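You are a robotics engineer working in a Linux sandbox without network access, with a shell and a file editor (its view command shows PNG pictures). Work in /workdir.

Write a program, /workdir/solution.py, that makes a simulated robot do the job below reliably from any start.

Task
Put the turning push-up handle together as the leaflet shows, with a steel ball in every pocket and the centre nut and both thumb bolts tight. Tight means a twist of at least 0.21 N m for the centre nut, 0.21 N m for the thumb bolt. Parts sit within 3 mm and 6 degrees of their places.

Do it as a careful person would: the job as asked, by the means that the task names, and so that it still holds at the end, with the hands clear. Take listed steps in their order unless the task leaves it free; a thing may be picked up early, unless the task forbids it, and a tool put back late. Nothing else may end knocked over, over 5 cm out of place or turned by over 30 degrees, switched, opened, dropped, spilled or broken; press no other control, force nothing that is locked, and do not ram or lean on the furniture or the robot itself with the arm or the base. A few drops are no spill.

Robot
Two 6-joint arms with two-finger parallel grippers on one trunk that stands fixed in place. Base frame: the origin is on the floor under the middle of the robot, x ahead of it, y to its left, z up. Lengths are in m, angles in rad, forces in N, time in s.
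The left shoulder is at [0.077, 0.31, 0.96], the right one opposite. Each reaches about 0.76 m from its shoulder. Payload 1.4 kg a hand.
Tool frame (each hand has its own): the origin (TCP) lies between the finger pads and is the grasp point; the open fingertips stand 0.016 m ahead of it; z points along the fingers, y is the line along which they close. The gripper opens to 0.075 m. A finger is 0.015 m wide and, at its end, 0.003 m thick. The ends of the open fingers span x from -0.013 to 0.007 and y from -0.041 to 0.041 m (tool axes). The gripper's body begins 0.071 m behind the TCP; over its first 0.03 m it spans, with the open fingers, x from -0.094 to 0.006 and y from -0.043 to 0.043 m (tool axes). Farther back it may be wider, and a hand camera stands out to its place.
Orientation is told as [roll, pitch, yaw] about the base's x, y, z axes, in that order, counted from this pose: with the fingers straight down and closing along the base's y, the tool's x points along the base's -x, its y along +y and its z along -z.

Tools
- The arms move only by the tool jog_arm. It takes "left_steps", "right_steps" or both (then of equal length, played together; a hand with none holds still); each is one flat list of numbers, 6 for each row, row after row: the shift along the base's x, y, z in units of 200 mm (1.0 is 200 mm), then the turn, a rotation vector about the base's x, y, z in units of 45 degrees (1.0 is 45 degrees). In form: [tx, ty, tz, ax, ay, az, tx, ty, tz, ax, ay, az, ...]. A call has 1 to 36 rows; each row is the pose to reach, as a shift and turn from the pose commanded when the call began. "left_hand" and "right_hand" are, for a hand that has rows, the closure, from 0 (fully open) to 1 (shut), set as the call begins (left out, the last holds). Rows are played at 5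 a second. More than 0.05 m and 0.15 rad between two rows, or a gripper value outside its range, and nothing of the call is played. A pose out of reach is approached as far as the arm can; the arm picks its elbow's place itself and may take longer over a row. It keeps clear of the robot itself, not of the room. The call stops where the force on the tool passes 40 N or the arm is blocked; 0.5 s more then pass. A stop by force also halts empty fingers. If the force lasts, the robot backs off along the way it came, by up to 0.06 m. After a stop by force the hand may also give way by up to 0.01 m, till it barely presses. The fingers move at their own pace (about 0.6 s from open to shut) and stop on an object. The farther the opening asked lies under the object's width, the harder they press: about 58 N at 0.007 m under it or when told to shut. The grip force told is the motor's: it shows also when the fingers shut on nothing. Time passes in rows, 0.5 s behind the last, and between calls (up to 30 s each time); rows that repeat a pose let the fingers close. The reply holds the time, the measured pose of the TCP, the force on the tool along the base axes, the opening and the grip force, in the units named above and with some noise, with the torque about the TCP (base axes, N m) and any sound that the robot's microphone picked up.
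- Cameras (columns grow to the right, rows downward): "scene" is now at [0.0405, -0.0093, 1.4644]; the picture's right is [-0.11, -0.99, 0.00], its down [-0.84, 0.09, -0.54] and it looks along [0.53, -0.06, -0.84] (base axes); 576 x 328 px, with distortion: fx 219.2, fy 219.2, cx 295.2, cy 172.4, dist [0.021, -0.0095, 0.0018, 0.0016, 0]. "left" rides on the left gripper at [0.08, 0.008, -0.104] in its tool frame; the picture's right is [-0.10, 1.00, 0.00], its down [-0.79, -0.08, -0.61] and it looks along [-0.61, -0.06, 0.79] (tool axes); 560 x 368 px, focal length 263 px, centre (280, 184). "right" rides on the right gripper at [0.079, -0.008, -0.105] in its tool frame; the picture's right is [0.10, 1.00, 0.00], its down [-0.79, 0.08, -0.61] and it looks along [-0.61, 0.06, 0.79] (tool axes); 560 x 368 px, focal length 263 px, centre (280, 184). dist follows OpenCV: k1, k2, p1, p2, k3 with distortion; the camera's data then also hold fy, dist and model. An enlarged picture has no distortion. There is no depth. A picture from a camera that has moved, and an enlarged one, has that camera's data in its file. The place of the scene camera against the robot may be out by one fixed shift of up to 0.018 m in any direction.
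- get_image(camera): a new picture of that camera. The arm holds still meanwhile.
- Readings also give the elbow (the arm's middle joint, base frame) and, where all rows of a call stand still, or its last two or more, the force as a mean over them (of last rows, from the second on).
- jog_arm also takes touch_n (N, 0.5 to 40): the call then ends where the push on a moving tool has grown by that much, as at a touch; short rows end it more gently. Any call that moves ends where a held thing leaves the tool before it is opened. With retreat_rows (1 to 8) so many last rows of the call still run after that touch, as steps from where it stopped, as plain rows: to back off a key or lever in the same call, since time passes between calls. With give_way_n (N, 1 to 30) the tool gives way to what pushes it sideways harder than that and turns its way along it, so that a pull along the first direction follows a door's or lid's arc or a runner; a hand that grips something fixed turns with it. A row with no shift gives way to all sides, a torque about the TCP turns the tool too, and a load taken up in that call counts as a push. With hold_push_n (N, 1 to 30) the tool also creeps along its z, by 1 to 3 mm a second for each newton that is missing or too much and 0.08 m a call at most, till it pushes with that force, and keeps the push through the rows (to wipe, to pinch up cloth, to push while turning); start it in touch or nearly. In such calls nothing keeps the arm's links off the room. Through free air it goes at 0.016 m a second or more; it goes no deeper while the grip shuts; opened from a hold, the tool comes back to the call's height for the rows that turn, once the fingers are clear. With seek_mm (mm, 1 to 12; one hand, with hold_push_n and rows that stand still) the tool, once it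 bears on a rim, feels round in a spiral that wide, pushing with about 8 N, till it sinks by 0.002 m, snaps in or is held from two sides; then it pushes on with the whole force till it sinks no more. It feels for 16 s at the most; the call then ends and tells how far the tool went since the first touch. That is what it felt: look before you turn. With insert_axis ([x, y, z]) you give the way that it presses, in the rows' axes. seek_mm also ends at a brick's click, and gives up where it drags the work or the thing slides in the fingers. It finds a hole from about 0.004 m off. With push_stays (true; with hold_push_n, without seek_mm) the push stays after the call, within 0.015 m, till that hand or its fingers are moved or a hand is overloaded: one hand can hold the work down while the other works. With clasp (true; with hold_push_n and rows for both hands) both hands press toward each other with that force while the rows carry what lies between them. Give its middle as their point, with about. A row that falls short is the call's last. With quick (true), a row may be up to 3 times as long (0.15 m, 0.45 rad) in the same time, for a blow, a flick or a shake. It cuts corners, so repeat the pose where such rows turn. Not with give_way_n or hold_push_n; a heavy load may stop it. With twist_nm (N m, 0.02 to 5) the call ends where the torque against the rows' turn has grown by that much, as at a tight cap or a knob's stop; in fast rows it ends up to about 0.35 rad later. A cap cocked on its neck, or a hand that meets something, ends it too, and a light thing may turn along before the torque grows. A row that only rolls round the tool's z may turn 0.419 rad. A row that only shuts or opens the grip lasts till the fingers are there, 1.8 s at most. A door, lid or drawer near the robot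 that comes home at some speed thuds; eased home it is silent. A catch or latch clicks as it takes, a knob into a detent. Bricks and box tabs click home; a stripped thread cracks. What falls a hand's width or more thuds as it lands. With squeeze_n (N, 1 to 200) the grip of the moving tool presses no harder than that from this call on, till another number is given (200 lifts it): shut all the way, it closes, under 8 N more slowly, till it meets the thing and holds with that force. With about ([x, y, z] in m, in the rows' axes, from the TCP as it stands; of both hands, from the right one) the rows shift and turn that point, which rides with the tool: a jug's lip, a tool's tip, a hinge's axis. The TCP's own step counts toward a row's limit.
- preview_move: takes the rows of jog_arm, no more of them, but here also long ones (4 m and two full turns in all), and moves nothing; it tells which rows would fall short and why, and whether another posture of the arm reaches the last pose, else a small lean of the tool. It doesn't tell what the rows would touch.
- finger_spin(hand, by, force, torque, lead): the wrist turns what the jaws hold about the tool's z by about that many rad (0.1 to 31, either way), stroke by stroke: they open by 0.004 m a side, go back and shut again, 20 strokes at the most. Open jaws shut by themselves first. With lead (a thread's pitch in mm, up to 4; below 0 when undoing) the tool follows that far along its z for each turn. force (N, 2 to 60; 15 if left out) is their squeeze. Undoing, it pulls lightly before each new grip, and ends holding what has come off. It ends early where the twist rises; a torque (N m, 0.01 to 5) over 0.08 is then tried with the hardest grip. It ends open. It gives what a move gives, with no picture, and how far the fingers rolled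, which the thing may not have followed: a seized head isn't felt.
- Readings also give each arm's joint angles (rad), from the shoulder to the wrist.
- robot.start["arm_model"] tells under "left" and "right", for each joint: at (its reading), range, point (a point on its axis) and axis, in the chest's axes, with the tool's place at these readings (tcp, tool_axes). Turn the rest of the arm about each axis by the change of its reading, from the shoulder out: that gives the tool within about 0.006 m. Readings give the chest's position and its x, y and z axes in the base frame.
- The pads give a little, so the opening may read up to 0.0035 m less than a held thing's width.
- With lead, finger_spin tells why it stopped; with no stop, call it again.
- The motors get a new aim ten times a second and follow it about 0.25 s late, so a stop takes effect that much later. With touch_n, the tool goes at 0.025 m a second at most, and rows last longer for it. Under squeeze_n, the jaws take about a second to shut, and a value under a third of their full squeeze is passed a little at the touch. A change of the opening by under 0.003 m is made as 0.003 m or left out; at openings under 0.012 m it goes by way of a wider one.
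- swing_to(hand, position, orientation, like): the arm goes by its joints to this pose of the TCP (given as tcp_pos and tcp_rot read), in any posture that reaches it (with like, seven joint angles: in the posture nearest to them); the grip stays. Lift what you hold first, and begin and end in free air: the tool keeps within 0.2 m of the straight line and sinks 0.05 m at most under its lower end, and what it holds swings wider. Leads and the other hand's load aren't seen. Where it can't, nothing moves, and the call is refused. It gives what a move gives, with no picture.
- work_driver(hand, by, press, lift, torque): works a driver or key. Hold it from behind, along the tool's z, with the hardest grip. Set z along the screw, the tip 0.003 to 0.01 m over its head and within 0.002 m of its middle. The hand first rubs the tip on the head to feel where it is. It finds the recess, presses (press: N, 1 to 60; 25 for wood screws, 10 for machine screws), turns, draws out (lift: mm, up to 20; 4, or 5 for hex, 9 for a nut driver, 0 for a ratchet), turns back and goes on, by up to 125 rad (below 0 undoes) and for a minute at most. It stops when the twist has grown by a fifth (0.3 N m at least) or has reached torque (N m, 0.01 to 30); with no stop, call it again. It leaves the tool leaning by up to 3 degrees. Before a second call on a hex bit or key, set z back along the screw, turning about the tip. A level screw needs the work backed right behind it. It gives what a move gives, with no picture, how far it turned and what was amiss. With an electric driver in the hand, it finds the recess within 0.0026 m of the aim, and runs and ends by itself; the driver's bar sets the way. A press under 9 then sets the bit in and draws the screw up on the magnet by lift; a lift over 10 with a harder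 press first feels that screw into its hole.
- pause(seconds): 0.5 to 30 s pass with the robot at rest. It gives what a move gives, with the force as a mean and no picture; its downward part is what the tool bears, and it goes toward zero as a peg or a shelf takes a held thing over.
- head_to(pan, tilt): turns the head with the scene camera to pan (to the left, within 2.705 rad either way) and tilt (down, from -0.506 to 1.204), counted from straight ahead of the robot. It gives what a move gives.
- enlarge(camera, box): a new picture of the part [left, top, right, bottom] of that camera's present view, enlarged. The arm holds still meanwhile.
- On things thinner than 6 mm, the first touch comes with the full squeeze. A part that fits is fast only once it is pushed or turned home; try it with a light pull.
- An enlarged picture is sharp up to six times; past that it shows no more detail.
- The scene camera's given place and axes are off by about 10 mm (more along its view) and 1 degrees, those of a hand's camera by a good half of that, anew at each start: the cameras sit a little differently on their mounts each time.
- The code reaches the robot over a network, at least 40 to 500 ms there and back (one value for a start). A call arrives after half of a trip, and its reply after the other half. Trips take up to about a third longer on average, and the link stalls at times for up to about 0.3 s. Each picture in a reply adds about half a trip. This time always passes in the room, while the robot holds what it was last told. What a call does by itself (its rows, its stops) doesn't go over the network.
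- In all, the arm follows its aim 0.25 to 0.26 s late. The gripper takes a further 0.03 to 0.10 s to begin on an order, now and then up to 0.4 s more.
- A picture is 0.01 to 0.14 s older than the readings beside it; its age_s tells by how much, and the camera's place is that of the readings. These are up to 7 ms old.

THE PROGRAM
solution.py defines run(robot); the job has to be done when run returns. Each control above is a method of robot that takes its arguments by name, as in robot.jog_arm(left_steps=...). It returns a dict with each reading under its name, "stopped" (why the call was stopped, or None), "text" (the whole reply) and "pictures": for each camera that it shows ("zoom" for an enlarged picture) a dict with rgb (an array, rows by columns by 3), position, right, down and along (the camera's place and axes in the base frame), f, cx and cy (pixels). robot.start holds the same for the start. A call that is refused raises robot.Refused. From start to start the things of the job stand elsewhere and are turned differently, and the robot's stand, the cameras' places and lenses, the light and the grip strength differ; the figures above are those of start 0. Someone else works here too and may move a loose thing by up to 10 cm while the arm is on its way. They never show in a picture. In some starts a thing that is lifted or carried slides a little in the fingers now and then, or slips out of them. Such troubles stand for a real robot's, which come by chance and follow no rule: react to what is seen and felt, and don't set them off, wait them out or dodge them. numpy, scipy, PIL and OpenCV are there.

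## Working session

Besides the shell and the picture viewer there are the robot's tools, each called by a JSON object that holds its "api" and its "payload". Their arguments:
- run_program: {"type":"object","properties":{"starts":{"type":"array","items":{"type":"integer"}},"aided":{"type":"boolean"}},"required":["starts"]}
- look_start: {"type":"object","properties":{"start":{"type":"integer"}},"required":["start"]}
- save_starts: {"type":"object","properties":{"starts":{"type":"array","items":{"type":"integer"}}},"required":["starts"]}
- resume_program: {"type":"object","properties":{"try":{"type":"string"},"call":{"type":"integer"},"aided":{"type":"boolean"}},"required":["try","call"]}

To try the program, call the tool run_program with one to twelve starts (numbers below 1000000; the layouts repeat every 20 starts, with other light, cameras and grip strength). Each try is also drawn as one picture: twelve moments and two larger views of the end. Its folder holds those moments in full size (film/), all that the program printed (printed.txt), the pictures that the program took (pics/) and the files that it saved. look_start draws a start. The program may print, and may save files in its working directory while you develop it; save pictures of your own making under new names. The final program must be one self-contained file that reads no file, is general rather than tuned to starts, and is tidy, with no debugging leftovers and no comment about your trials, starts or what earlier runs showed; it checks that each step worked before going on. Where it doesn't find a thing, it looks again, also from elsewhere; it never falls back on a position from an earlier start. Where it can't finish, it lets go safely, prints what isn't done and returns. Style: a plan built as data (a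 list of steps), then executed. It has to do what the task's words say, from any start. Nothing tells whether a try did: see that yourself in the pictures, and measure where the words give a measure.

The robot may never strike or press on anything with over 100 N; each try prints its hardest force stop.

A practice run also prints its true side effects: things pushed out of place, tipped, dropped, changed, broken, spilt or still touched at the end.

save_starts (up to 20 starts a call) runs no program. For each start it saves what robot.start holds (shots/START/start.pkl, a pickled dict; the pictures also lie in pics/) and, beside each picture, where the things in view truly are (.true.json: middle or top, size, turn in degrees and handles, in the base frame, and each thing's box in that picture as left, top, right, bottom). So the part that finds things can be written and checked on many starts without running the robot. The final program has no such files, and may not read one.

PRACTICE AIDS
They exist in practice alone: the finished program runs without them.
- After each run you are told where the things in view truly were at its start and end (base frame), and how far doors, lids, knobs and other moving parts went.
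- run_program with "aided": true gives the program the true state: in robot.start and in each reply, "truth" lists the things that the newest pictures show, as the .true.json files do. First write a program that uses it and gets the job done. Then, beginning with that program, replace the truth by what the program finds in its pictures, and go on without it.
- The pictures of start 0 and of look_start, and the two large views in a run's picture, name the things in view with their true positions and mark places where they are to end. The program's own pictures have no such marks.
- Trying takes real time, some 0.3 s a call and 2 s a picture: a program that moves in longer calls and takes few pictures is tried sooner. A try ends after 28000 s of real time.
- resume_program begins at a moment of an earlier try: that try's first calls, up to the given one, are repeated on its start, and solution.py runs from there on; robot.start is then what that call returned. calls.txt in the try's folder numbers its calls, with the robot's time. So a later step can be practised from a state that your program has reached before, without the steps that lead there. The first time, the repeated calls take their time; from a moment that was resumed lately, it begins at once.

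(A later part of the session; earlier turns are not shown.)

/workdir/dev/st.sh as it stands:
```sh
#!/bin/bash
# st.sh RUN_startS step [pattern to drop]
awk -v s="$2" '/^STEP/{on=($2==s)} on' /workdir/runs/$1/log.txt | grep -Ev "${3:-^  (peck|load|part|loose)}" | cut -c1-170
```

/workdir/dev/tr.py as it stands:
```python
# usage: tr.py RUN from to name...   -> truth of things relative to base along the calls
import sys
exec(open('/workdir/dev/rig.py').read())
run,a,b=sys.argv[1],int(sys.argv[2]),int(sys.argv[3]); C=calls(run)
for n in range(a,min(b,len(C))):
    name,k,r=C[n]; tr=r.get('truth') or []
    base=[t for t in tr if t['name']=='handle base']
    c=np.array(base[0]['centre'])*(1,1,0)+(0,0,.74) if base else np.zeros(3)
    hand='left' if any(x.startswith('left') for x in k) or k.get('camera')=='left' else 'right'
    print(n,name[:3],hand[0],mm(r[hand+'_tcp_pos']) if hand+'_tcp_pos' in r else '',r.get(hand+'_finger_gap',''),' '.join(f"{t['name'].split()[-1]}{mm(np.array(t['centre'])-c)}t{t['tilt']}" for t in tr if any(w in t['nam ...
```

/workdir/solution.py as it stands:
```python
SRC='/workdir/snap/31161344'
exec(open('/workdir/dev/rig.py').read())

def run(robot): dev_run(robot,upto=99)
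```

```bash
cd /workdir; cat src/k_turn.py; bash dev/st.sh 056_start17 23 'xxx' | cut -c1-150 | grep -B8 -A8 "missed"; bash dev/st.sh 056_start19 18 'peck' | cut -c1-150 | head -50
```

```text
# ---------------------------------------------------------------- turning the nut and the bolts

LIGHT_GRIP = 20
TIGHT = 0.34    # the twist that is worked to, well over what is asked, for the joints' friction shows in it


class Turner:
    """A hand that stands over a knob and turns it stroke by stroke; the bench keeps count of the turns.
    On a bolt the strokes are short, so that the fingers stay at the bar's sides and don't brush its grip."""
    GAP = 0.042

    def __init__(self, bench, name):
        self.bench, self.name, self.knob = bench, name, bench.handle[name]
        self.thread = KNOBS[self.knob.kind]
        spans, across = ((60,), bench.handle["bar"].axis) if self.knob.kind is BOLT else ((120, 60), None)
        self.stance = best_stance(bench.room, bench.arms, self.point, self.thread.depth, self.GAP, [self.knob], spans, across)
        if not self.stance:
            raise Trouble(f"the {self.knob.kind.name} is out of reach")
        self.arm, self.yaws, self.friction, self.grips = self.stance.arm, self.stance.yaws, [0.05], 0
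        note(" stance", self.arm.hand, round(self.stance.cost, 2), round(self.stance.pitch / DEG), (self.yaws[[0, -1]] / DEG).round(), across is None or round(wrap(self.yaws.mean() - heading(across), np.pi) / DEG))  # DEV
        bench.park(self.arm)
        self.arm.open_to(self.GAP)
        bench.room.travel(self.arm, self.at(self.yaws[0], 0.025))
        self.look()
        self.arm.come_to(self.at(self.yaws[0], 0.006))

    @property
    def point(self):
        return apply(self.knob.pose, self.thread.height * EZ)

    def at(self, yaw, rise=0.0):
        return self.stance.tool(yaw, self.point + rise * EZ, self.thread.depth)

    def look(self):
        seen = self.bench.see_handle(self.arm, self.knob).pose
        self.knob.pose = standing(seen[:2, 3], heading(seen[:3, 0]), seen[2, 3])

    def twist(self):
        return (self.arm.torque + np.cross(self.arm.tool[:3, 3] - self.point, self.arm.force))[2]

    def grip(self, squeeze, yaw):
        """Turns the open fingers round the knob, a little higher up, and closes them on it; returns the tool's pose."""
        turn = offset(self.at(yaw), self.arm.goal)[5]
        self.arm.follow([self.at(yaw + left, 0.005) for left in np.linspace(turn, 0, int(abs(turn) / 0.12) + 2)])
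        if self.grips % 2 == 0 or squeeze > LIGHT_GRIP:
            self.look()
        self.grips += 1
        self.arm.come_to(self.at(yaw), stops=(0.0,))
        self.arm.open_to(0, 4, squeeze_n=squeeze)
        if abs(self.arm.gap - 0.029) > 0.005:
            raise Trouble(f"the fingers missed the {self.knob.kind.name}")
        return self.arm.tool

    def release(self, start, play=0.0):
        """Counts the turn since the tool had the pose `start`, less what went into play, and opens the fingers."""
        turn = -offset(start, self.arm.tool)[5] - play
        note("  stroke", self.grips, round(turn / DEG), mm(offset(turned(start, -(turn + play) * EZ, self.point), self.arm.tool)[:3]), round(self.twist(), 2), self.arm.gap)  # DEV
        self.bench.turns[self.name] += turn / (2 * np.pi)
        sunk = self.thread.lead * turn / (2 * np.pi)
        self.knob.pose = shifted(turned(self.knob.pose, -turn * EZ, self.point), -sunk * EZ)
        self.arm.open_to(self.GAP, 2)

    def stroke(self):
        """Turns the knob by a stroke of the wrist, with a light grip; tells whether it bears."""
        start, lag = self.grip(LIGHT_GRIP, self.yaws[0]), self.arm.lag()
        rows = [self.arm.bearing(self.at(yaw), -1.5 * EZ, self.point) + lag for yaw in self.yaws[1:]]
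        bears = self.arm.play(rows, twist_nm=0.18)
        turn = offset(start, self.arm.tool)[5]
        bears = bears or norm((turned(start, turn * EZ, self.point) - self.arm.tool)[:2, 3]) > 0.006
        self.friction += [] if bears else [self.twist()]
        self.release(start, min(-turn, 10 * DEG) * bears)
        return bears

    def turn_to(self, turns):
        """Runs the knob down the free part of its thread to about this count of turns; tells whether it got there."""
        stalls = 0
        while stalls < 2 and (before := self.bench.turns[self.name]) < turns - 0.08:
            stalled = self.stroke() and self.bench.turns[self.name] < before + 0.07
            stalls = stalls + 1 if stalled else 0
        return stalls < 2

    def wrench(self, press, sense=1):
        """Turns the knob on (or back) in small steps with the hardest grip; returns the twist reached. Turning on ends
        where the twist doesn't rise. The hand presses down and pushes against the turn, so that the handle stays put."""
        arm, start, twists = self.arm, self.grip(200, self.yaws[::sense][0]), [0.0] * 3
        point, friction, reached = self.point, np.median(self.friction), 0.0
        lever = (point - self.bench.handle["base"].middle) * (1, 1, 0)
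        counter = 0.8 * np.cross(EZ, lever) / (lever @ lever + 0.01 ** 2)
        for k, turn in enumerate(np.arange(0, 60, 2.5) * DEG):
            force = (press + 12 * reached) * min(1, (k + 1) / 2) * -EZ + sense * reached * counter
            arm.play([arm.bearing(turned(start, -sense * turn * EZ, point), force, point, -sense * reached)] * 3)
            twists.append(sense * self.twist() - friction)
            note("   wrench", k, round(twists[-1], 2), round(offset(start, arm.tool)[5] / DEG, 1), mm(offset(turned(start, -sense * turn * EZ, point), arm.tool)[:3]), arm.force)  # DEV
            reached = max(np.mean(twists[-3:]), 0)
            level = k > 7 and reached < 0.04 or k > 11 and reached < np.mean(twists[-10:-7]) + 0.01
            if reached > TIGHT or level and sense > 0:
                break
        arm.relax()
        self.release(start)
        return reached

    def leave(self):
        """Lifts the hand and, where it shows well, sees how the turning has left the handle."""
        self.arm.back_off(0.03)
        with contextlib.suppress(Trouble):
            self.bench.see_handle(self.arm, self.bench.handle["disc" if self.knob.kind is NUT else "bar"])
  stroke 18 60 [-0.2  0.2  0.4] 0.03 0.0278
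  part bolt 0.77 162 [ 0.2 -1.2 -0.7 -2.3  1.1  7.8]
  stroke 19 60 [-0.3  0.5 -0.8] 0.07 0.0278
  stroke 20 60 [0.1 0.3 0.4] 0.03 0.0276
  part bolt 0.76 190 [ 0.5  0.1  0.4  2.3 -2.8 10.2]
  stroke 21 60 [-0.7  0.4 -0.6] 0.14 0.0276
  stroke 22 59 [-0.7 -1.4 -0.5] 0.11 0.0276
  part bolt 0.75 184 [ 0.1 -0.3  0.3  2.9 -3.3 17.3]
tighten the second bolt: the fingers missed the bolt
  survey base [ 0.44  -0.064  0.752] weak {} missing [] built 15
 stance right 0.43 20 [ 50. -10.] 1
  part bolt 0.84 189 [-0.1  1.4  0.3  2.5 -3.1 83.1]
  part bolt 0.8 169 [ 0.1 -0.7  0.1 -0.9 -0.4  3.1]
  stroke 1 60 [-0.3  0.3 -1.2] 0.08 0.0278
  stroke 2 59 [-0.4 -0.1  0.1] 0.1 0.0278
  part bolt 0.82 167 [ 0.7 -2.1 -0.5 -2.1 -0.  -5.6]
   ! stopped in row 3 (right hand): the torque grew by the amount asked; the commanded pose is now the measured one stopped in row 3 (right hand): the
STEP 18 put the first bolt in @call 753 t=1708
 take bolt [ 0.523 -0.324  0.749] right cost 2.43 [8, 8] [29. 43.] 0
  loose bolt 0.83 204 [   1.2   -6.9   -0.9  146.5 -143.3   -1.4]
  loose bolt 0.89 274 [  0.8  -0.4  -0.6 -21.8  14.  -24.6]
  load 0.91 247 [ 0.1 -0.4  0.3  0.3 43.5  1.9] 0.0274
 take bolt [ 0.307 -0.108  0.749] left cost 2.06 [28, 55] [29. 43.] 0
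  loose bolt 0.86 157 [ -1.8  -3.6   2.3  21.6 255.7  35.2]
  loose bolt 0.77 187 [  0.6   0.1   1.6 -10.5   8.4   7.3]
  load 0.81 142 [ -0.2   2.5  -4.8  58.9 -18.   -4.5] 0.0274
  load 0.89 129 [  9.2   9.7  -3.5  96.4 -96.3   2.3] 0.0274
  part bar 0.84 88 [ 0.3  0.5 -0.5 -0.1  0.1  0.1]
  LOOK bolt at [ 6.3  5.2 18.4] err fwd/side/up [ 7.9 -1.3 -2.8] sight 9 tilt 6.9
  load 0.92 123 [  1.1   0.2  -0.3   1.6 -12.   -7.2] 0.0274
  part bar 0.88 59 [ 1.7 -0.9 -0.1  0.5 -0.  -6.4]
  LOOK bolt at [1.2 1.1 4.4] err fwd/side/up [ 6.7 -0.6 -4.8] sight 5 tilt 1.4
  load 0.69 125 [  1.4   1.2  -3.9   5.4 -10.6  11.2] 0.0274
  part bar 0.73 39 [ 3.   0.9  0.1  0.1 -0.1 11.2]
  part bar 0.95 26 [ 0.8  0.7 -0.1  0.1 -0.1 20.5]
  LOOK bolt at [ -7.7  -2.6 -18.4] err fwd/side/up [ 9.2 -4.3 -8.6] sight 6 tilt 2.2
  part bar 0.94 99 [-2.4 -0.9 -0.7 -0.6 -0.1 -7.5]
  part bolt 0.37 180 [ -1.7  -7.6  -0.   -0.2   0.1 501. ]
  CHECK ('bolt', 1) 0.37 7.8
  part bar 0.93 99 [ 0.2  0.  -0.2 -0.6 -0.1  0.2]
  part bolt 0.38 177 [ -1.8  -6.2  -1.3  -0.1  -0.  475.2]
  CHECK ('bolt', 1) 0.38 6.6
  part bar 0.92 99 [-0.1 -0.   0.  -0.6 -0.1  0.1]
  part bolt 0.38 180 [ -1.7  -6.5  -0.4   0.2   0.1 507.7]
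  CHECK ('bolt', 1) 0.38 6.7
put the first bolt in: the bolt doesn't sit in its place
  survey base [0.459 0.082 0.752] weak {} missing [] built 13
 take bolt [ 0.66  -0.144  0.749] right cost 3.56 [29, 29] [29. 43.] 0
  loose bolt 0.85 156 [ -0.5   0.    1.8  84.5 137.7 -20.2]
  loose bolt 0.8 178 [ -0.2  -0.9  -4.3 -48.5  27.3  -3. ]
  load 0.79 215 [  0.6   0.8   0.3  23.3  -7.3 -12. ] 0.0277
 take bolt [ 0.408 -0.049  0.749] left cost 2.05 [28, 55] [29. 43.] 0
  loose bolt 0.91 156 [ -0.1  -1.1  -2.6 261.    6.2 -33. ]
  loose bolt 0.81 185 [ 0.9  2.   0.4 -1.5 -0.5  4.9]
  load 0.83 211 [  1.2  -0.6   3.2  -7.  -37.8  -0.4] 0.0274
  load 0.87 212 [-0.5 -0.2  0.6 -0.1  4.1  0.9] 0.0274
  part bar 0.64 72 [ 4.3  2.8  0.5 -0.3 -0.1  4.4]
  part bar 0.69 54 [ 4.4  3.   0.5 -0.2 -0.1  1.8]
  LOOK bolt at [-6.1 -7.5 19.7] err fwd/side/up [ 4.6 -7.2  0.8] sight 13 tilt 0.9
  load 0.85 208 [ 0.5  0.5 -0.2  4.6 -5.6 -4.3] 0.0274
  part bar 0.75 71 [ 4.7 -1.4 -0.5 -0.1  0.1 -8.4]
  LOOK bolt at [-4.5  1.4  0.1] err fwd/side/up [-0.4 -0.8 -0.1] sight 14 tilt 0.4
  load 0.83 210 [-0.  -0.4  0.2 -3.4  0.1  0.3] 0.0274
  part bar 0.82 68 [ 3.6  2.  -0.1 -0.2  0.1 -1.2]
  LOOK bolt at [-4.  -2.7  0.1] err fwd/side/up [-1.3 -0.7  0.9] sight 13 tilt 1.1
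  load 0.78 208 [ 0.1  0.4 -0.1  4.5 -1.   2. ] 0.0274
  part bar 0.74 92 [-1.9 -1.5  0.5 -0.5  0.1 -6.3]
```

```bash
cd /workdir; bash dev/st.sh 056_start19 18 'peck' | cut -c1-170 | tail -n +51; bash dev/st.sh 056_start19 19 'peck' | cut -c1-170 | head -30; python dev/tr.py 056_start19 800 850 bolt bar | cut -c1-150 | awk 'NR%2'
```

```text
  part bar 0.68 78 [-2.1 -1.5  0.8 -0.3  0.2 -6.2]
  LOOK bolt at [ -1.8  -1.8 -13.6] err fwd/side/up [-0.9 -0.4  0.2] sight 13 tilt 2.0
  part bar 0.92 86 [ 1.3 -0.2 -1.   0.3  0.2 -6.9]
  part bolt 0.89 184 [  0.6  -0.8   2.1  -0.    1.  422.8]
  CHECK ('bolt', 1) 0.89 2.4
  TRUTH base[0,0,27] disc[-1,0,41] bar[-2,0,108] upright[-57,-1,75] upright[54,0,75] nut[0,0,46] bolt[54,1,90]
STEP 19 put the second bolt in @call 931 t=2178
 take bolt [0.56  0.038 0.749] right cost 2.66 [28, 55] [29. 43.] 0
  loose bolt 0.92 160 [   1.2    1.3    2.1  -53.7 -270.8   10.9]
  loose bolt 0.87 195 [ -0.5  -1.   -0.  -10.8  -6.5   0.9]
  load 0.89 189 [  1.3  -0.5  -3.2 -16.4  45.3 -28.8] 0.0274
  load 0.82 204 [-1.5  1.2  0.  14.2 17.8  5.6] 0.0274
  part bar 0.92 150 [-1.  -1.1  1.4 -0.7  0.6 -1.2]
  LOOK bolt at [-1.8  0.3 17.4] err fwd/side/up [-0.6 -0.2  0.6] sight 10 tilt 2.0
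  load 0.83 206 [-0.4 -0.3  0.1 -3.5  4.5  0.1] 0.0274
  part bar 0.92 164 [-0.1 -0.1  0.6  0.   1.   3.1]
  LOOK bolt at [-1.8  0.5 -6.8] err fwd/side/up [-0.5 -1.1 -0. ] sight 12 tilt 0.9
  part bar 0.93 198 [-0.9  0.7  0.5 -0.3  1.1  3.5]
  part bolt 0.85 183 [  1.   -0.1  -0.1  -0.3   1.4 -76. ]
  CHECK ('bolt', -1) 0.85 1.0
  TRUTH base[0,0,27] disc[-1,0,41] bar[-2,1,108] upright[-56,-1,75] upright[54,0,75] nut[0,0,46] bolt[54,1,90] bolt[-56,0,90]
800 enl l   bar[ -1.  -1. 108.]t0
802 jog l [524.2  79.9 947. ] 0.0274 bar[ -2.  -1. 108.]t0
804 jog l [525.6  78.7 946.2] 0.0274 bar[ -2.  -1. 108.]t0
806 jog l [526.1  78.3 947.2] 0.0274 bar[ -2.   0. 108.]t0
808 jog l [526.6  76.5 945.5] 0.0274 bar[ -2.   0. 108.]t0
810 jog l [523.8  75.6 926.2] 0.0274 bar[ -2.   0. 108.]t0 bolt[ 41. -10. 142.]t17
812 enl l   bar[ -2.   0. 108.]t0 bolt[ 41. -10. 142.]t17
814 jog l [523.5  74.8 928.4] 0.0274 bar[ -2.   0. 108.]t0
816 jog l [498.7  53.  950.9] 0.0446 bar[ -1.   0. 108.]t0 bolt[ 88. -46.   9.]t81
818 enl l   bar[ -1.   0. 108.]t0 bolt[ 88. -46.   9.]t81
820 enl l   bar[ -1.   0. 108.]t0 bolt[ 88. -46.   9.]t81
822 enl l   bar[ -1.   0. 108.]t0 bolt[ 88. -46.   9.]t81
824 jog l [498.1  52.6 952.1] 0.0544 bar[ -1.   0. 108.]t0 bolt[ 88. -46.   9.]t81
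826 jog l [ 274.2  434.1 1050.8] 0.0544 bar[ -1.   0. 108.]t0 bolt[ 88. -46.   9.]t81
828 hea r [ 248.5 -436.4 1053.3] 0.0392 bar[ -1.   0. 108.]t0 bolt[ 88. -46.   9.]t81
830 enl r   bar[ -1.   0. 108.]t0 bolt[ 88. -46.   9.]t81
832 enl r   bar[ -1.   0. 108.]t0 bolt[ 88. -46.   9.]t81
834 enl r   bar[ -1.   0. 108.]t0 bolt[ 88. -46.   9.]t81
836 enl r   bar[ -1.   0. 108.]t0 bolt[ 88. -46.   9.]t81
838 enl r   bar[ -1.   0. 108.]t0 bolt[ 88. -46.   9.]t81
840 enl r   bar[ -1.   0. 108.]t0 bolt[ 88. -46.   9.]t81
842 enl r   bar[ -1.   0. 108.]t0 bolt[ 88. -46.   9.]t81
844 jog r [ 640.3 -192.4  816.2] 0.0436 bar[ -1.   0. 108.]t0 bolt[ 88. -46.   9.]t81
846 jog r [ 642.7 -185.8  788.9] 0.0436 bar[ -1.   0. 108.]t0 bolt[ 88. -46.   9.]t81
848 jog r [ 641.  -180.7  776.9] 0.0436 bar[ -1.   0. 108.]t0 bolt[ 88. -46.   9.]t81
```

```bash
cd /workdir; wc -l src/*.py; cat dev/mk.sh; python dev/build.py /tmp/sol_check.py | tail -20; wc /tmp/sol_check.py
```

```text
   170 src/a_geometry.py
   138 src/b_shapes.py
   190 src/c_parts.py
   171 src/d_fit.py
   180 src/e_arm.py
   114 src/f_room.py
   125 src/g_calibrate.py
   219 src/h_grasp.py
    64 src/i_feel.py
   295 src/j_survey.py
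   391 src/k_bench.py
   106 src/k_turn.py
   373 src/l_steps.py
    66 src/m_plan.py
  2602 total
#!/bin/bash
# usage: mk.sh 'resume,upto args'  -> snapshot of src + solution stub
n=$(date +%d%H%M%S); cp -r /workdir/src /workdir/snap/$n
cat > /workdir/solution.py <<F
SRC='/workdir/snap/$n'
exec(open('/workdir/dev/rig.py').read())
$2
def run(robot): dev_run(robot,$1)
F
unused local T in alike
unused local ignore in picking
unused local before in expect
unused local grow in silhouette
unused local half in silhouette
unused local turn in rests
unused local height in rests
unused local ys in free_spots
unused local kind in loose
unused local targets in fetch
unused local rise in fetch
unused local prices in fetch
unused local lag in stroke
unused local lag in fit_upright
unused local across in see_uprights
unused local aside in see_uprights
unused globals ['tilt']
unused methods []
unread attributes []
2598 lines; over 125: 8
  2597  15481 127757 /tmp/sol_check.py
```

```bash
cd /workdir; cat src/l_steps.py
```

```text
# ---------------------------------------------------------------- the steps of the job

ORIGIN = np.zeros(3)


def calibrate_arms(bench):
    """Calibrates both arms on the base, then sets the head's camera by them."""
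    base = bench.handle["base"]
    seen = base.pose
    for k, arm in enumerate(sorted(bench.arms, key=lambda arm: norm(shoulder(arm.hand) - base.middle))):
        bench.park(arm)
        calibrate(bench.room, arm, base, fixed=k > 0)
    bench.head_error = base.pose @ inv(seen) @ bench.head_error
    measured = base.middle
    bench.survey()
    if norm((base.middle - measured)[:2]) > 0.004:
        bench.head_error = seen @ inv(shifted(base.pose, measured - base.middle)) @ bench.head_error
        raise Trouble("the base was moved meanwhile")


def bring_nearer(bench):
    """Moves any part that the growing handle would put out of reach."""
    room, grown = bench.room, cylinder(0.075, 0, 0.135, frame=bench.handle["base"].pose)

    def cost(thing):
        errand = Errand(room, thing, moving_grasps(thing.kind), None, 0)
        return min(errand.picking(arm, errand.grasps.taking(levelled(thing))).min() for arm in bench.arms)

    for thing in bench.loose(BAR) + bench.loose(BOLT):
        now = cost(thing)
        room.furniture.append(grown)
        places = bench.resting_places(thing, 60) if cost(thing) > max(now + 1, AWKWARD) else []
        note("  nearer", thing.kind.name, round(now, 1), round(cost(thing), 1), len(places))  # DEV
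        room.furniture.pop()
        way = places and bench.errand_to(places, thing).best(bench.arms)
        if way:
            bench.move(way)


def hover(bench, arm, place, height, part):
    """Brings the load over its place and measures both. `place` gives that place as the handle now stands."""
    bench.see_load(arm)
    bench.room.travel(arm, shifted(bench.tool_for(arm, place()), height * EZ))
    bench.see_load(arm)
    bench.see_handle(arm, part)
    look_dev(bench, arm, part, place())  # DEV


def feel_in(bench, arm, place, depth, part):
    """Sets the load into a close fit, whose mouth it touches at `place`; it is in once it is seen `depth` below that.
    A picture leaves the distance along its line of sight in doubt; one taken in touch with the mouth settles that."""
    feeler = Feeler(arm, bench.tool_for(arm, place()), place()[:3, 3])
    for count, sunk in enumerate(feeler.pecks(70)):
        note("  peck", count, mm(feeler.landing()))  # DEV
        if count % 7 and abs(sunk) < 0.0014:
            continue
        if sunk > 0.002 and depth > 0.003:
            feeler.push_on(0.006)
        bench.see_load(arm)
        bench.see_handle(arm, part)
        look_dev(bench, arm, part, place())  # DEV
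        height = (arm.held - place())[2, 3]
        if height < -depth:
            return
        if height > 0.006:
            break
        sight = unit(place()[:3, 3] - (arm.tool @ arm.mount)[:3, 3])
        mouth = shifted(place(), sight * height * sight[2] / (sight[2] ** 2 + 0.05))
        mouth[2, 3] = arm.held[2, 3]
        feeler.expect(bench.tool_for(arm, mouth), mouth[:3, 3])
    raise Trouble(f"the {arm.load.kind.name} doesn't go in")


def fit_ball(bench, name):
    def pocket():
        return bench.pocket(name[1])

    arm = bench.fetch(BALL, alike(BALL, pocket()), 0.03)
    hover(bench, arm, pocket, 0.025, bench.handle["base"])
    tool = arm.way.target @ arm.way.grasp
    arm.come_to(shifted(tool, 0.002 * EZ + (pocket() - tool @ arm.grip)[:3, 3]))
    bench.let_go(arm, pocket(), name, 0.009)


def count_balls(bench):
    """Looks into all pockets at once, and fills any that is empty."""
    for _ in POCKETS:
        bench.survey()
        if not bench.empty_pockets():
            return
        fit_ball(bench, ("ball", bench.empty_pockets()[0]))
    raise Trouble("a pocket stays empty")


def fit_bush(bench, name):
    base = bench.handle["base"]

    def at(height):
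        return shifted(base.pose, height * EZ)

    arm = bench.fetch(BUSH, alike(BUSH, at(PLATE_TOP)), 0.06)
    hover(bench, arm, lambda: at(STUD_TOP), 0.018, base)
    feel_in(bench, arm, lambda: at(STUD_STEP), 0.005, base)
    lower(arm, bench.tool_for(arm, at(PLATE_TOP + 0.002)))
    bench.let_go(arm, at(PLATE_TOP), name, back=EZ)


def lower(arm, T):
    """Lowers the load, which its fit guides, to the height that it has with the tool at T."""
    for _ in range(3):
        lacking = (arm.tool - T)[2, 3]
        if lacking < 0.0015:
            return
        arm.follow(spaced(arm.goal, shifted(arm.goal, -min(lacking, (arm.goal - T)[2, 3] + 0.012) * EZ), 0.002))


def foresight(bench, disc):
    """How hard the later steps would be with the disc at this pose."""
    room, total = bench.room, 0.0
    bar = Thing(BAR, shifted(disc, (BAR_SEAT - DISC_SEAT) * EZ))
    tools = (alike(BAR, bar.pose)[:2, None] @ pinches(BAR, ORIGIN, 0.0325, 0.008, (0,), range(-30, 41, 10)).tools).reshape(-1, 4, 4)
    arm = min(bench.arms, key=lambda arm: sum(norm(shoulder(arm.hand) - thing.middle) for thing in bench.loose(BAR)))
    total += min(4.0, (strain(arm, tools) + crowding(room.clearance(arm, tools, 0.04))).min())
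    for side in (1, -1):
        hole = shifted(bar.pose, side * SOCKET_X * bar.axis)
        stance = best_stance(room, bench.arms, hole[:3, 3] + 0.02 * EZ, 0.0045, 0.04, (), (60,), bar.axis)
        total += min(stance.cost, 6.0) if stance else 8.0
    return total


def fit_disc(bench, name):
    if bench.empty_pockets():
        count_balls(bench)
    base = bench.handle["base"]

    def at(height):
        return shifted(base.pose, height * EZ)

    targets = alike(DISC, at(DISC_SEAT))
    prices = np.tile([foresight(bench, T) for T in targets[:18]], 2)
    note("  prices", prices[:18].round(1))  # DEV
    arm = bench.fetch(DISC, targets, 0.05, prices - prices.min())
    hover(bench, arm, lambda: at(STUD_TOP), 0.016, base)
    feel_in(bench, arm, lambda: at(STUD_STEP), 0.0019, base)
    arm.press(arm.tool, 3.0, arm.held[:3, 3])
    place = standing(base.pose[:2, 3], heading(arm.held[:3, 0]), arm.held[2, 3])
    arm.relax()
    bench.let_go(arm, place, name)


def press_disc(bench):
    """Pushes the disc home with a fingertip on each side of the stud."""
    base, disc = bench.handle["base"], bench.handle["disc"]
    gap = 0.026
    for force in (22, 28, 32):
        stance = best_stance(bench.room, bench.arms, disc.pose[:3, 3] + 0.011 * EZ, 0, gap, [base, bench.handle["bush"]], (0,))
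        if not stance:
            raise Trouble("the disc's middle is out of reach")
        arm, yaw = stance.arm, stance.yaws[0]

        def top():
            return apply(disc.pose, 0.008 * EZ)

        def tool(height):
            return stance.tool(yaw, top() + (height + 0.006 * np.sin(stance.pitch)) * EZ, 0)

        bench.park(arm)
        arm.open_to(gap)
        bench.room.travel(arm, tool(0.035))
        bench.see_handle(arm, disc)
        arm.come_to(tool(0.003))
        for share in np.linspace(0.15, 1, 7):
            level = shifted(tool(0), (arm.tool - tool(0))[2, 3] * EZ)
            arm.press(level, share * force, top(), 3)
            note("  press", round(share * force), mm(offset(tool(0), arm.tool)), arm.force)  # DEV
        arm.relax()
        arm.back_off(0.035)
        bench.see_handle(arm, disc)
        found = bench.measure(arm, base)
        height = (disc.pose - found.pose)[2, 3]
        note("  disc height", mm(height))  # DEV
        base.pose = shifted(disc.pose @ inv(pose(disc.pose[:3, :3])) @ pose(base.pose[:3, :3]), -DISC_SEAT * EZ)
        if found.quality > base.kind.clear and height < DISC_SEAT + 0.0025:
            return
    raise Trouble("the disc doesn't go home")


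def start_nut(bench, name):
    base, disc = bench.handle["base"], bench.handle["disc"]

    def at(height):
        return shifted(base.pose, height * EZ)

    arm = bench.fetch(NUT, alike(NUT, at(STUD_TOP - 0.008)), 0.04)
    hover(bench, arm, lambda: at(STUD_TOP), 0.022, disc)
    feel_in(bench, arm, lambda: at(STUD_TOP), 0.0045, disc)
    lower(arm, bench.tool_for(arm, at(STUD_TOP - 0.008)))
    place = standing(base.pose[:2, 3], heading(arm.held[:3, 0]), at(STUD_TOP - 0.008)[2, 3])
    arm.relax()
    bench.let_go(arm, place, name)


UPRIGHT_WAY = [  # rows, then tilt (degrees), shift inward, height, push inward and push down at their end
    (0, 9, -0.003, 0.004, 0, 0), (6, 9, -0.003, -0.001, 0, 0.7), (12, 9, 0.001, -0.002, 1.0, 1.5),
    (14, 0, 0, -0.005, 0.3, 2.0), (8, 0, 0, -0.0085, 0, 3.0), (4, 0, 0, -0.0085, 0, 0.5)]


def fit_upright(bench, name):
    """Sets the upright's foot tilted into the socket's mouth, draws it against the rim and rights it."""
    disc = bench.handle["disc"]

    def at(height):
        return disc.pose @ pose(p=(name[1] * SOCKET_X, 0, height))

    arm = bench.fetch(UPRIGHT, alike(UPRIGHT, at(SOCKET_FLOOR)), 0.045)
    for attempt in range(4):
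        hover(bench, arm, lambda: at(SOCKET_TOP), 0.022, disc)
        level, mouth = bench.tool_for(arm, at(SOCKET_TOP)), at(SOCKET_TOP)[:3, 3]
        inward = rz((0, 0, 0.5, -0.5)[attempt]) @ unit((shoulder(arm.hand) - mouth) * (1, 1, 0))

        def tilted(angle, along, height):
            return shifted(turned(level, angle * DEG * np.cross(EZ, inward), mouth), along * inward + height * EZ)

        arm.line(tilted(9, -0.003, 0.016), 0.005)
        arm.come_to(tilted(*UPRIGHT_WAY[0][1:4]))
        keys = np.vstack([np.linspace(a[1:], b[1:], b[0] + 1)[1:] for a, b in zip(UPRIGHT_WAY, UPRIGHT_WAY[1:])])
        lag = arm.lag()
        arm.play([arm.bearing(tilted(*key[:3]), key[3] * inward - key[4] * EZ, mouth) + lag for key in keys])
        note("  foot", mm((arm.held - at(SOCKET_FLOOR))[:3, 3]), round(tilt(arm.held) / DEG, 1))  # DEV
        if (arm.held - at(SOCKET_FLOOR))[2, 3] < 0.003:
            bench.let_go(arm, at(SOCKET_FLOOR), name)
            return
        arm.relax()
        arm.back_off(0.025)
    raise Trouble("the upright doesn't go into its socket")


UPRIGHT_PAIR = Shape().join(UPRIGHT.shape, (SOCKET_X, 0, 0)).join(UPRIGHT.shape, (-SOCKET_X, 0, 0))


def see_uprights(bench, arm, over):
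    """Measures the uprights from both sides of the held bar, whose tool pose over them is `over`."""
    disc, uprights = bench.handle["disc"], [bench.handle["upright", side] for side in (1, -1)]
    points, views = np.vstack([apply(part.pose, skin(UPRIGHT)) for part in uprights]), []
    across = unit(over[:3, 1] * (1, 1, 0))
    for aside in (0.033, -0.033):
        poses = np.array([shifted(over, share * aside * across + 0.005 * EZ) for share in (1, 0.7, 0.4, 0)])
        free = bench.room.clearance(arm, poses, arm.gap, load=arm.load, grip=arm.grip) > 0.006
        arm.line(poses[np.argmax(free & (slack(arm.joints(poses)) > 0.04) | (np.arange(4) == 3))])
        views.append(arm.view(points, 0.01))
    pair = Thing(Kind("uprights", UPRIGHT_PAIR, [], 0.03, 0.07, 2), shifted(disc.pose, SOCKET_FLOOR * EZ))
    prior, screens = belief((0.003, 0.003, 0.002), (0.003, 0.003, 0.02)), bench.room.screens(pair, uprights)
    found = best_fit(views, UPRIGHT_PAIR, pair.pose, prior, screens, enough=0.75)
    note("  pair", round(found.quality, 2), found.count, mm(offset(pair.pose, found.pose)))  # DEV
    if found.quality < UPRIGHT.clear:
        raise Trouble("the uprights aren't where they were")
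    bench.move_handle(disc, shifted(found.pose, -SOCKET_FLOOR * EZ))
    arm.line(over)


def fit_bar(bench, name):
    """Feels one end of the bar onto its spigot, and then, if it hasn't followed, swings the other end onto its own."""
    disc = bench.handle["disc"]

    def at(height):
        T = shifted(disc.pose, (BAR_SEAT - DISC_SEAT + height) * EZ)
        return min(alike(BAR, T), key=lambda other: norm(offset(other, arm.way.target)[3:]))

    def slope():
        return abs(arm.held[2, 0])

    arm = bench.fetch(BAR, alike(BAR, shifted(disc.pose, (BAR_SEAT - DISC_SEAT) * EZ)), 0.04)
    spigot = SPIGOT_TOP - SHOULDER
    hover(bench, arm, lambda: at(0), 0.032, disc)
    for _ in range(5):
        see_uprights(bench, arm, bench.tool_for(arm, at(0.03)))
        arm.come_to(bench.tool_for(arm, at(0.012)))
        arm.open_to(0, 5, squeeze_n=6)
        bench.see_load(arm)
        level, middle = bench.tool_for(arm, at(spigot)), at(spigot)[:3, 3]
        feeler = Feeler(arm, level, middle)
        for sunk in feeler.pecks(24):
            note("  peck a", mm(feeler.landing()))  # DEV
            if abs(sunk) > 0.0008:
                bench.see_load(arm)
                if slope() > 1.8 * DEG or sunk > 0.0035:
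                    break
                feeler.expect(shifted(feeler.level, -sunk * EZ), middle)
        if slope() > 1.8 * DEG:
            low, high = sorted((apply(arm.held, (side * SOCKET_X, 0, 0)) for side in (1, -1)), key=lambda end: end[2])
            feeler.expect(shifted(feeler.level, feeler.landing()), high)
            for sunk in feeler.pecks(25, low, 0.003):
                note("  peck b", mm(feeler.landing()))  # DEV
                if sunk > 0.0018:
                    break
        arm.press(arm.tool, 4.0, middle)
        bench.see_load(arm)
        note("  bar", mm((arm.held - at(0))[:3, 3]), round(slope() / DEG, 1))  # DEV
        if slope() < 1.2 * DEG and (arm.held - at(0))[2, 3] < 0.002:
            arm.relax()
            bench.let_go(arm, shifted(disc.pose, (BAR_SEAT - DISC_SEAT) * EZ), name, 0.014)
            return
        arm.play([arm.joints(shifted(level, height * EZ), True) + feeler.lag for height in np.linspace(-0.003, 0.008, 6)])
        arm.open_to(0, 3, squeeze_n=SQUEEZE[BAR])
        arm.back_off(0.017)
        bench.see_load(arm)
    raise Trouble("the bar doesn't go onto the uprights")


def start_bolt(bench, name):
    """Feeds a bolt's tip into the upright's bore and lets the bolt slide down to the thread."""
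    bar = bench.handle["bar"]

    def at(height):
        return bar.pose @ pose(p=(name[1] * SOCKET_X, 0, height))

    mouth, home = SPIGOT_TOP - SHOULDER - BAR_HALF, BAR_HALF - BOLT_SHANK + 0.004
    arm = bench.fetch(BOLT, alike(BOLT, at(-0.022)), 0.05)
    hover(bench, arm, lambda: at(BAR_HALF), 0.02, bar)
    feel_in(bench, arm, lambda: at(mouth), 0.0045, bar)
    lower(arm, bench.tool_for(arm, at(-0.02)))
    arm.relax()
    bench.let_go(arm, at(home), name, 0.017, unit(0.5 * EZ - arm.tool[:3, 2] * (1, 1, 0)))


def shift_bar(bench, side):
    """Takes the bar by its middle and pushes it, within the play of its fits, away from the bolt on one side.
    That bolt's head would else come down on the end of the bar's grip and bind there."""
    bar, gap, depth = bench.handle["bar"], 0.048, 0.006
    stance = best_stance(bench.room, bench.arms, bar.middle, depth, gap, [], (0,), bar.axis)
    if not stance:
        return
    arm = stance.arm
    note(" shift", arm.hand, round(stance.cost, 2), round(stance.pitch / DEG))  # DEV
    bench.park(arm)
    arm.open_to(gap)
    bench.room.travel(arm, stance.tool(stance.yaws[0], bar.middle + 0.04 * EZ, depth))
    bench.see_handle(arm, bar)
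    arm.come_to(stance.tool(stance.yaws[0], bar.middle, depth))
    arm.open_to(0, 6, squeeze_n=20)
    arm.come_to(shifted(arm.tool, -0.003 * side * bar.axis), side * bar.axis, (0.0,))
    arm.open_to(gap, 4)
    arm.back_off(0.04)


def run_down(bench, name):
    """Turns a knob down its thread till it is half a turn short of bearing; returns the turner that stands over it.
    A knob that binds on the way is loosened and tried again."""
    for _ in range(3):
        turner = Turner(bench, name)
        if turner.turn_to(turner.thread.turns - 0.5):
            return turner
        turner.wrench(13, -1)
        turner.leave()
        if turner.knob.kind is BOLT:
            shift_bar(bench, name[1])
    raise Trouble(f"the {turner.knob.kind.name} binds")


def screw_in(bench, name):
    run_down(bench, name).leave()


def tighten(bench, name):
    """Turns a knob down its whole thread, and tightens it with the hardest grip."""
    turner = run_down(bench, name)
    for press in (8, 8, 8, 13, 13, 18, 23):
        while not turner.stroke() and bench.turns[name] < turner.thread.turns + 2:
            pass
        if turner.wrench(press) > TIGHT:
            turner.leave()
            return
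    raise Trouble(f"the {turner.knob.kind.name} doesn't get tight")
```

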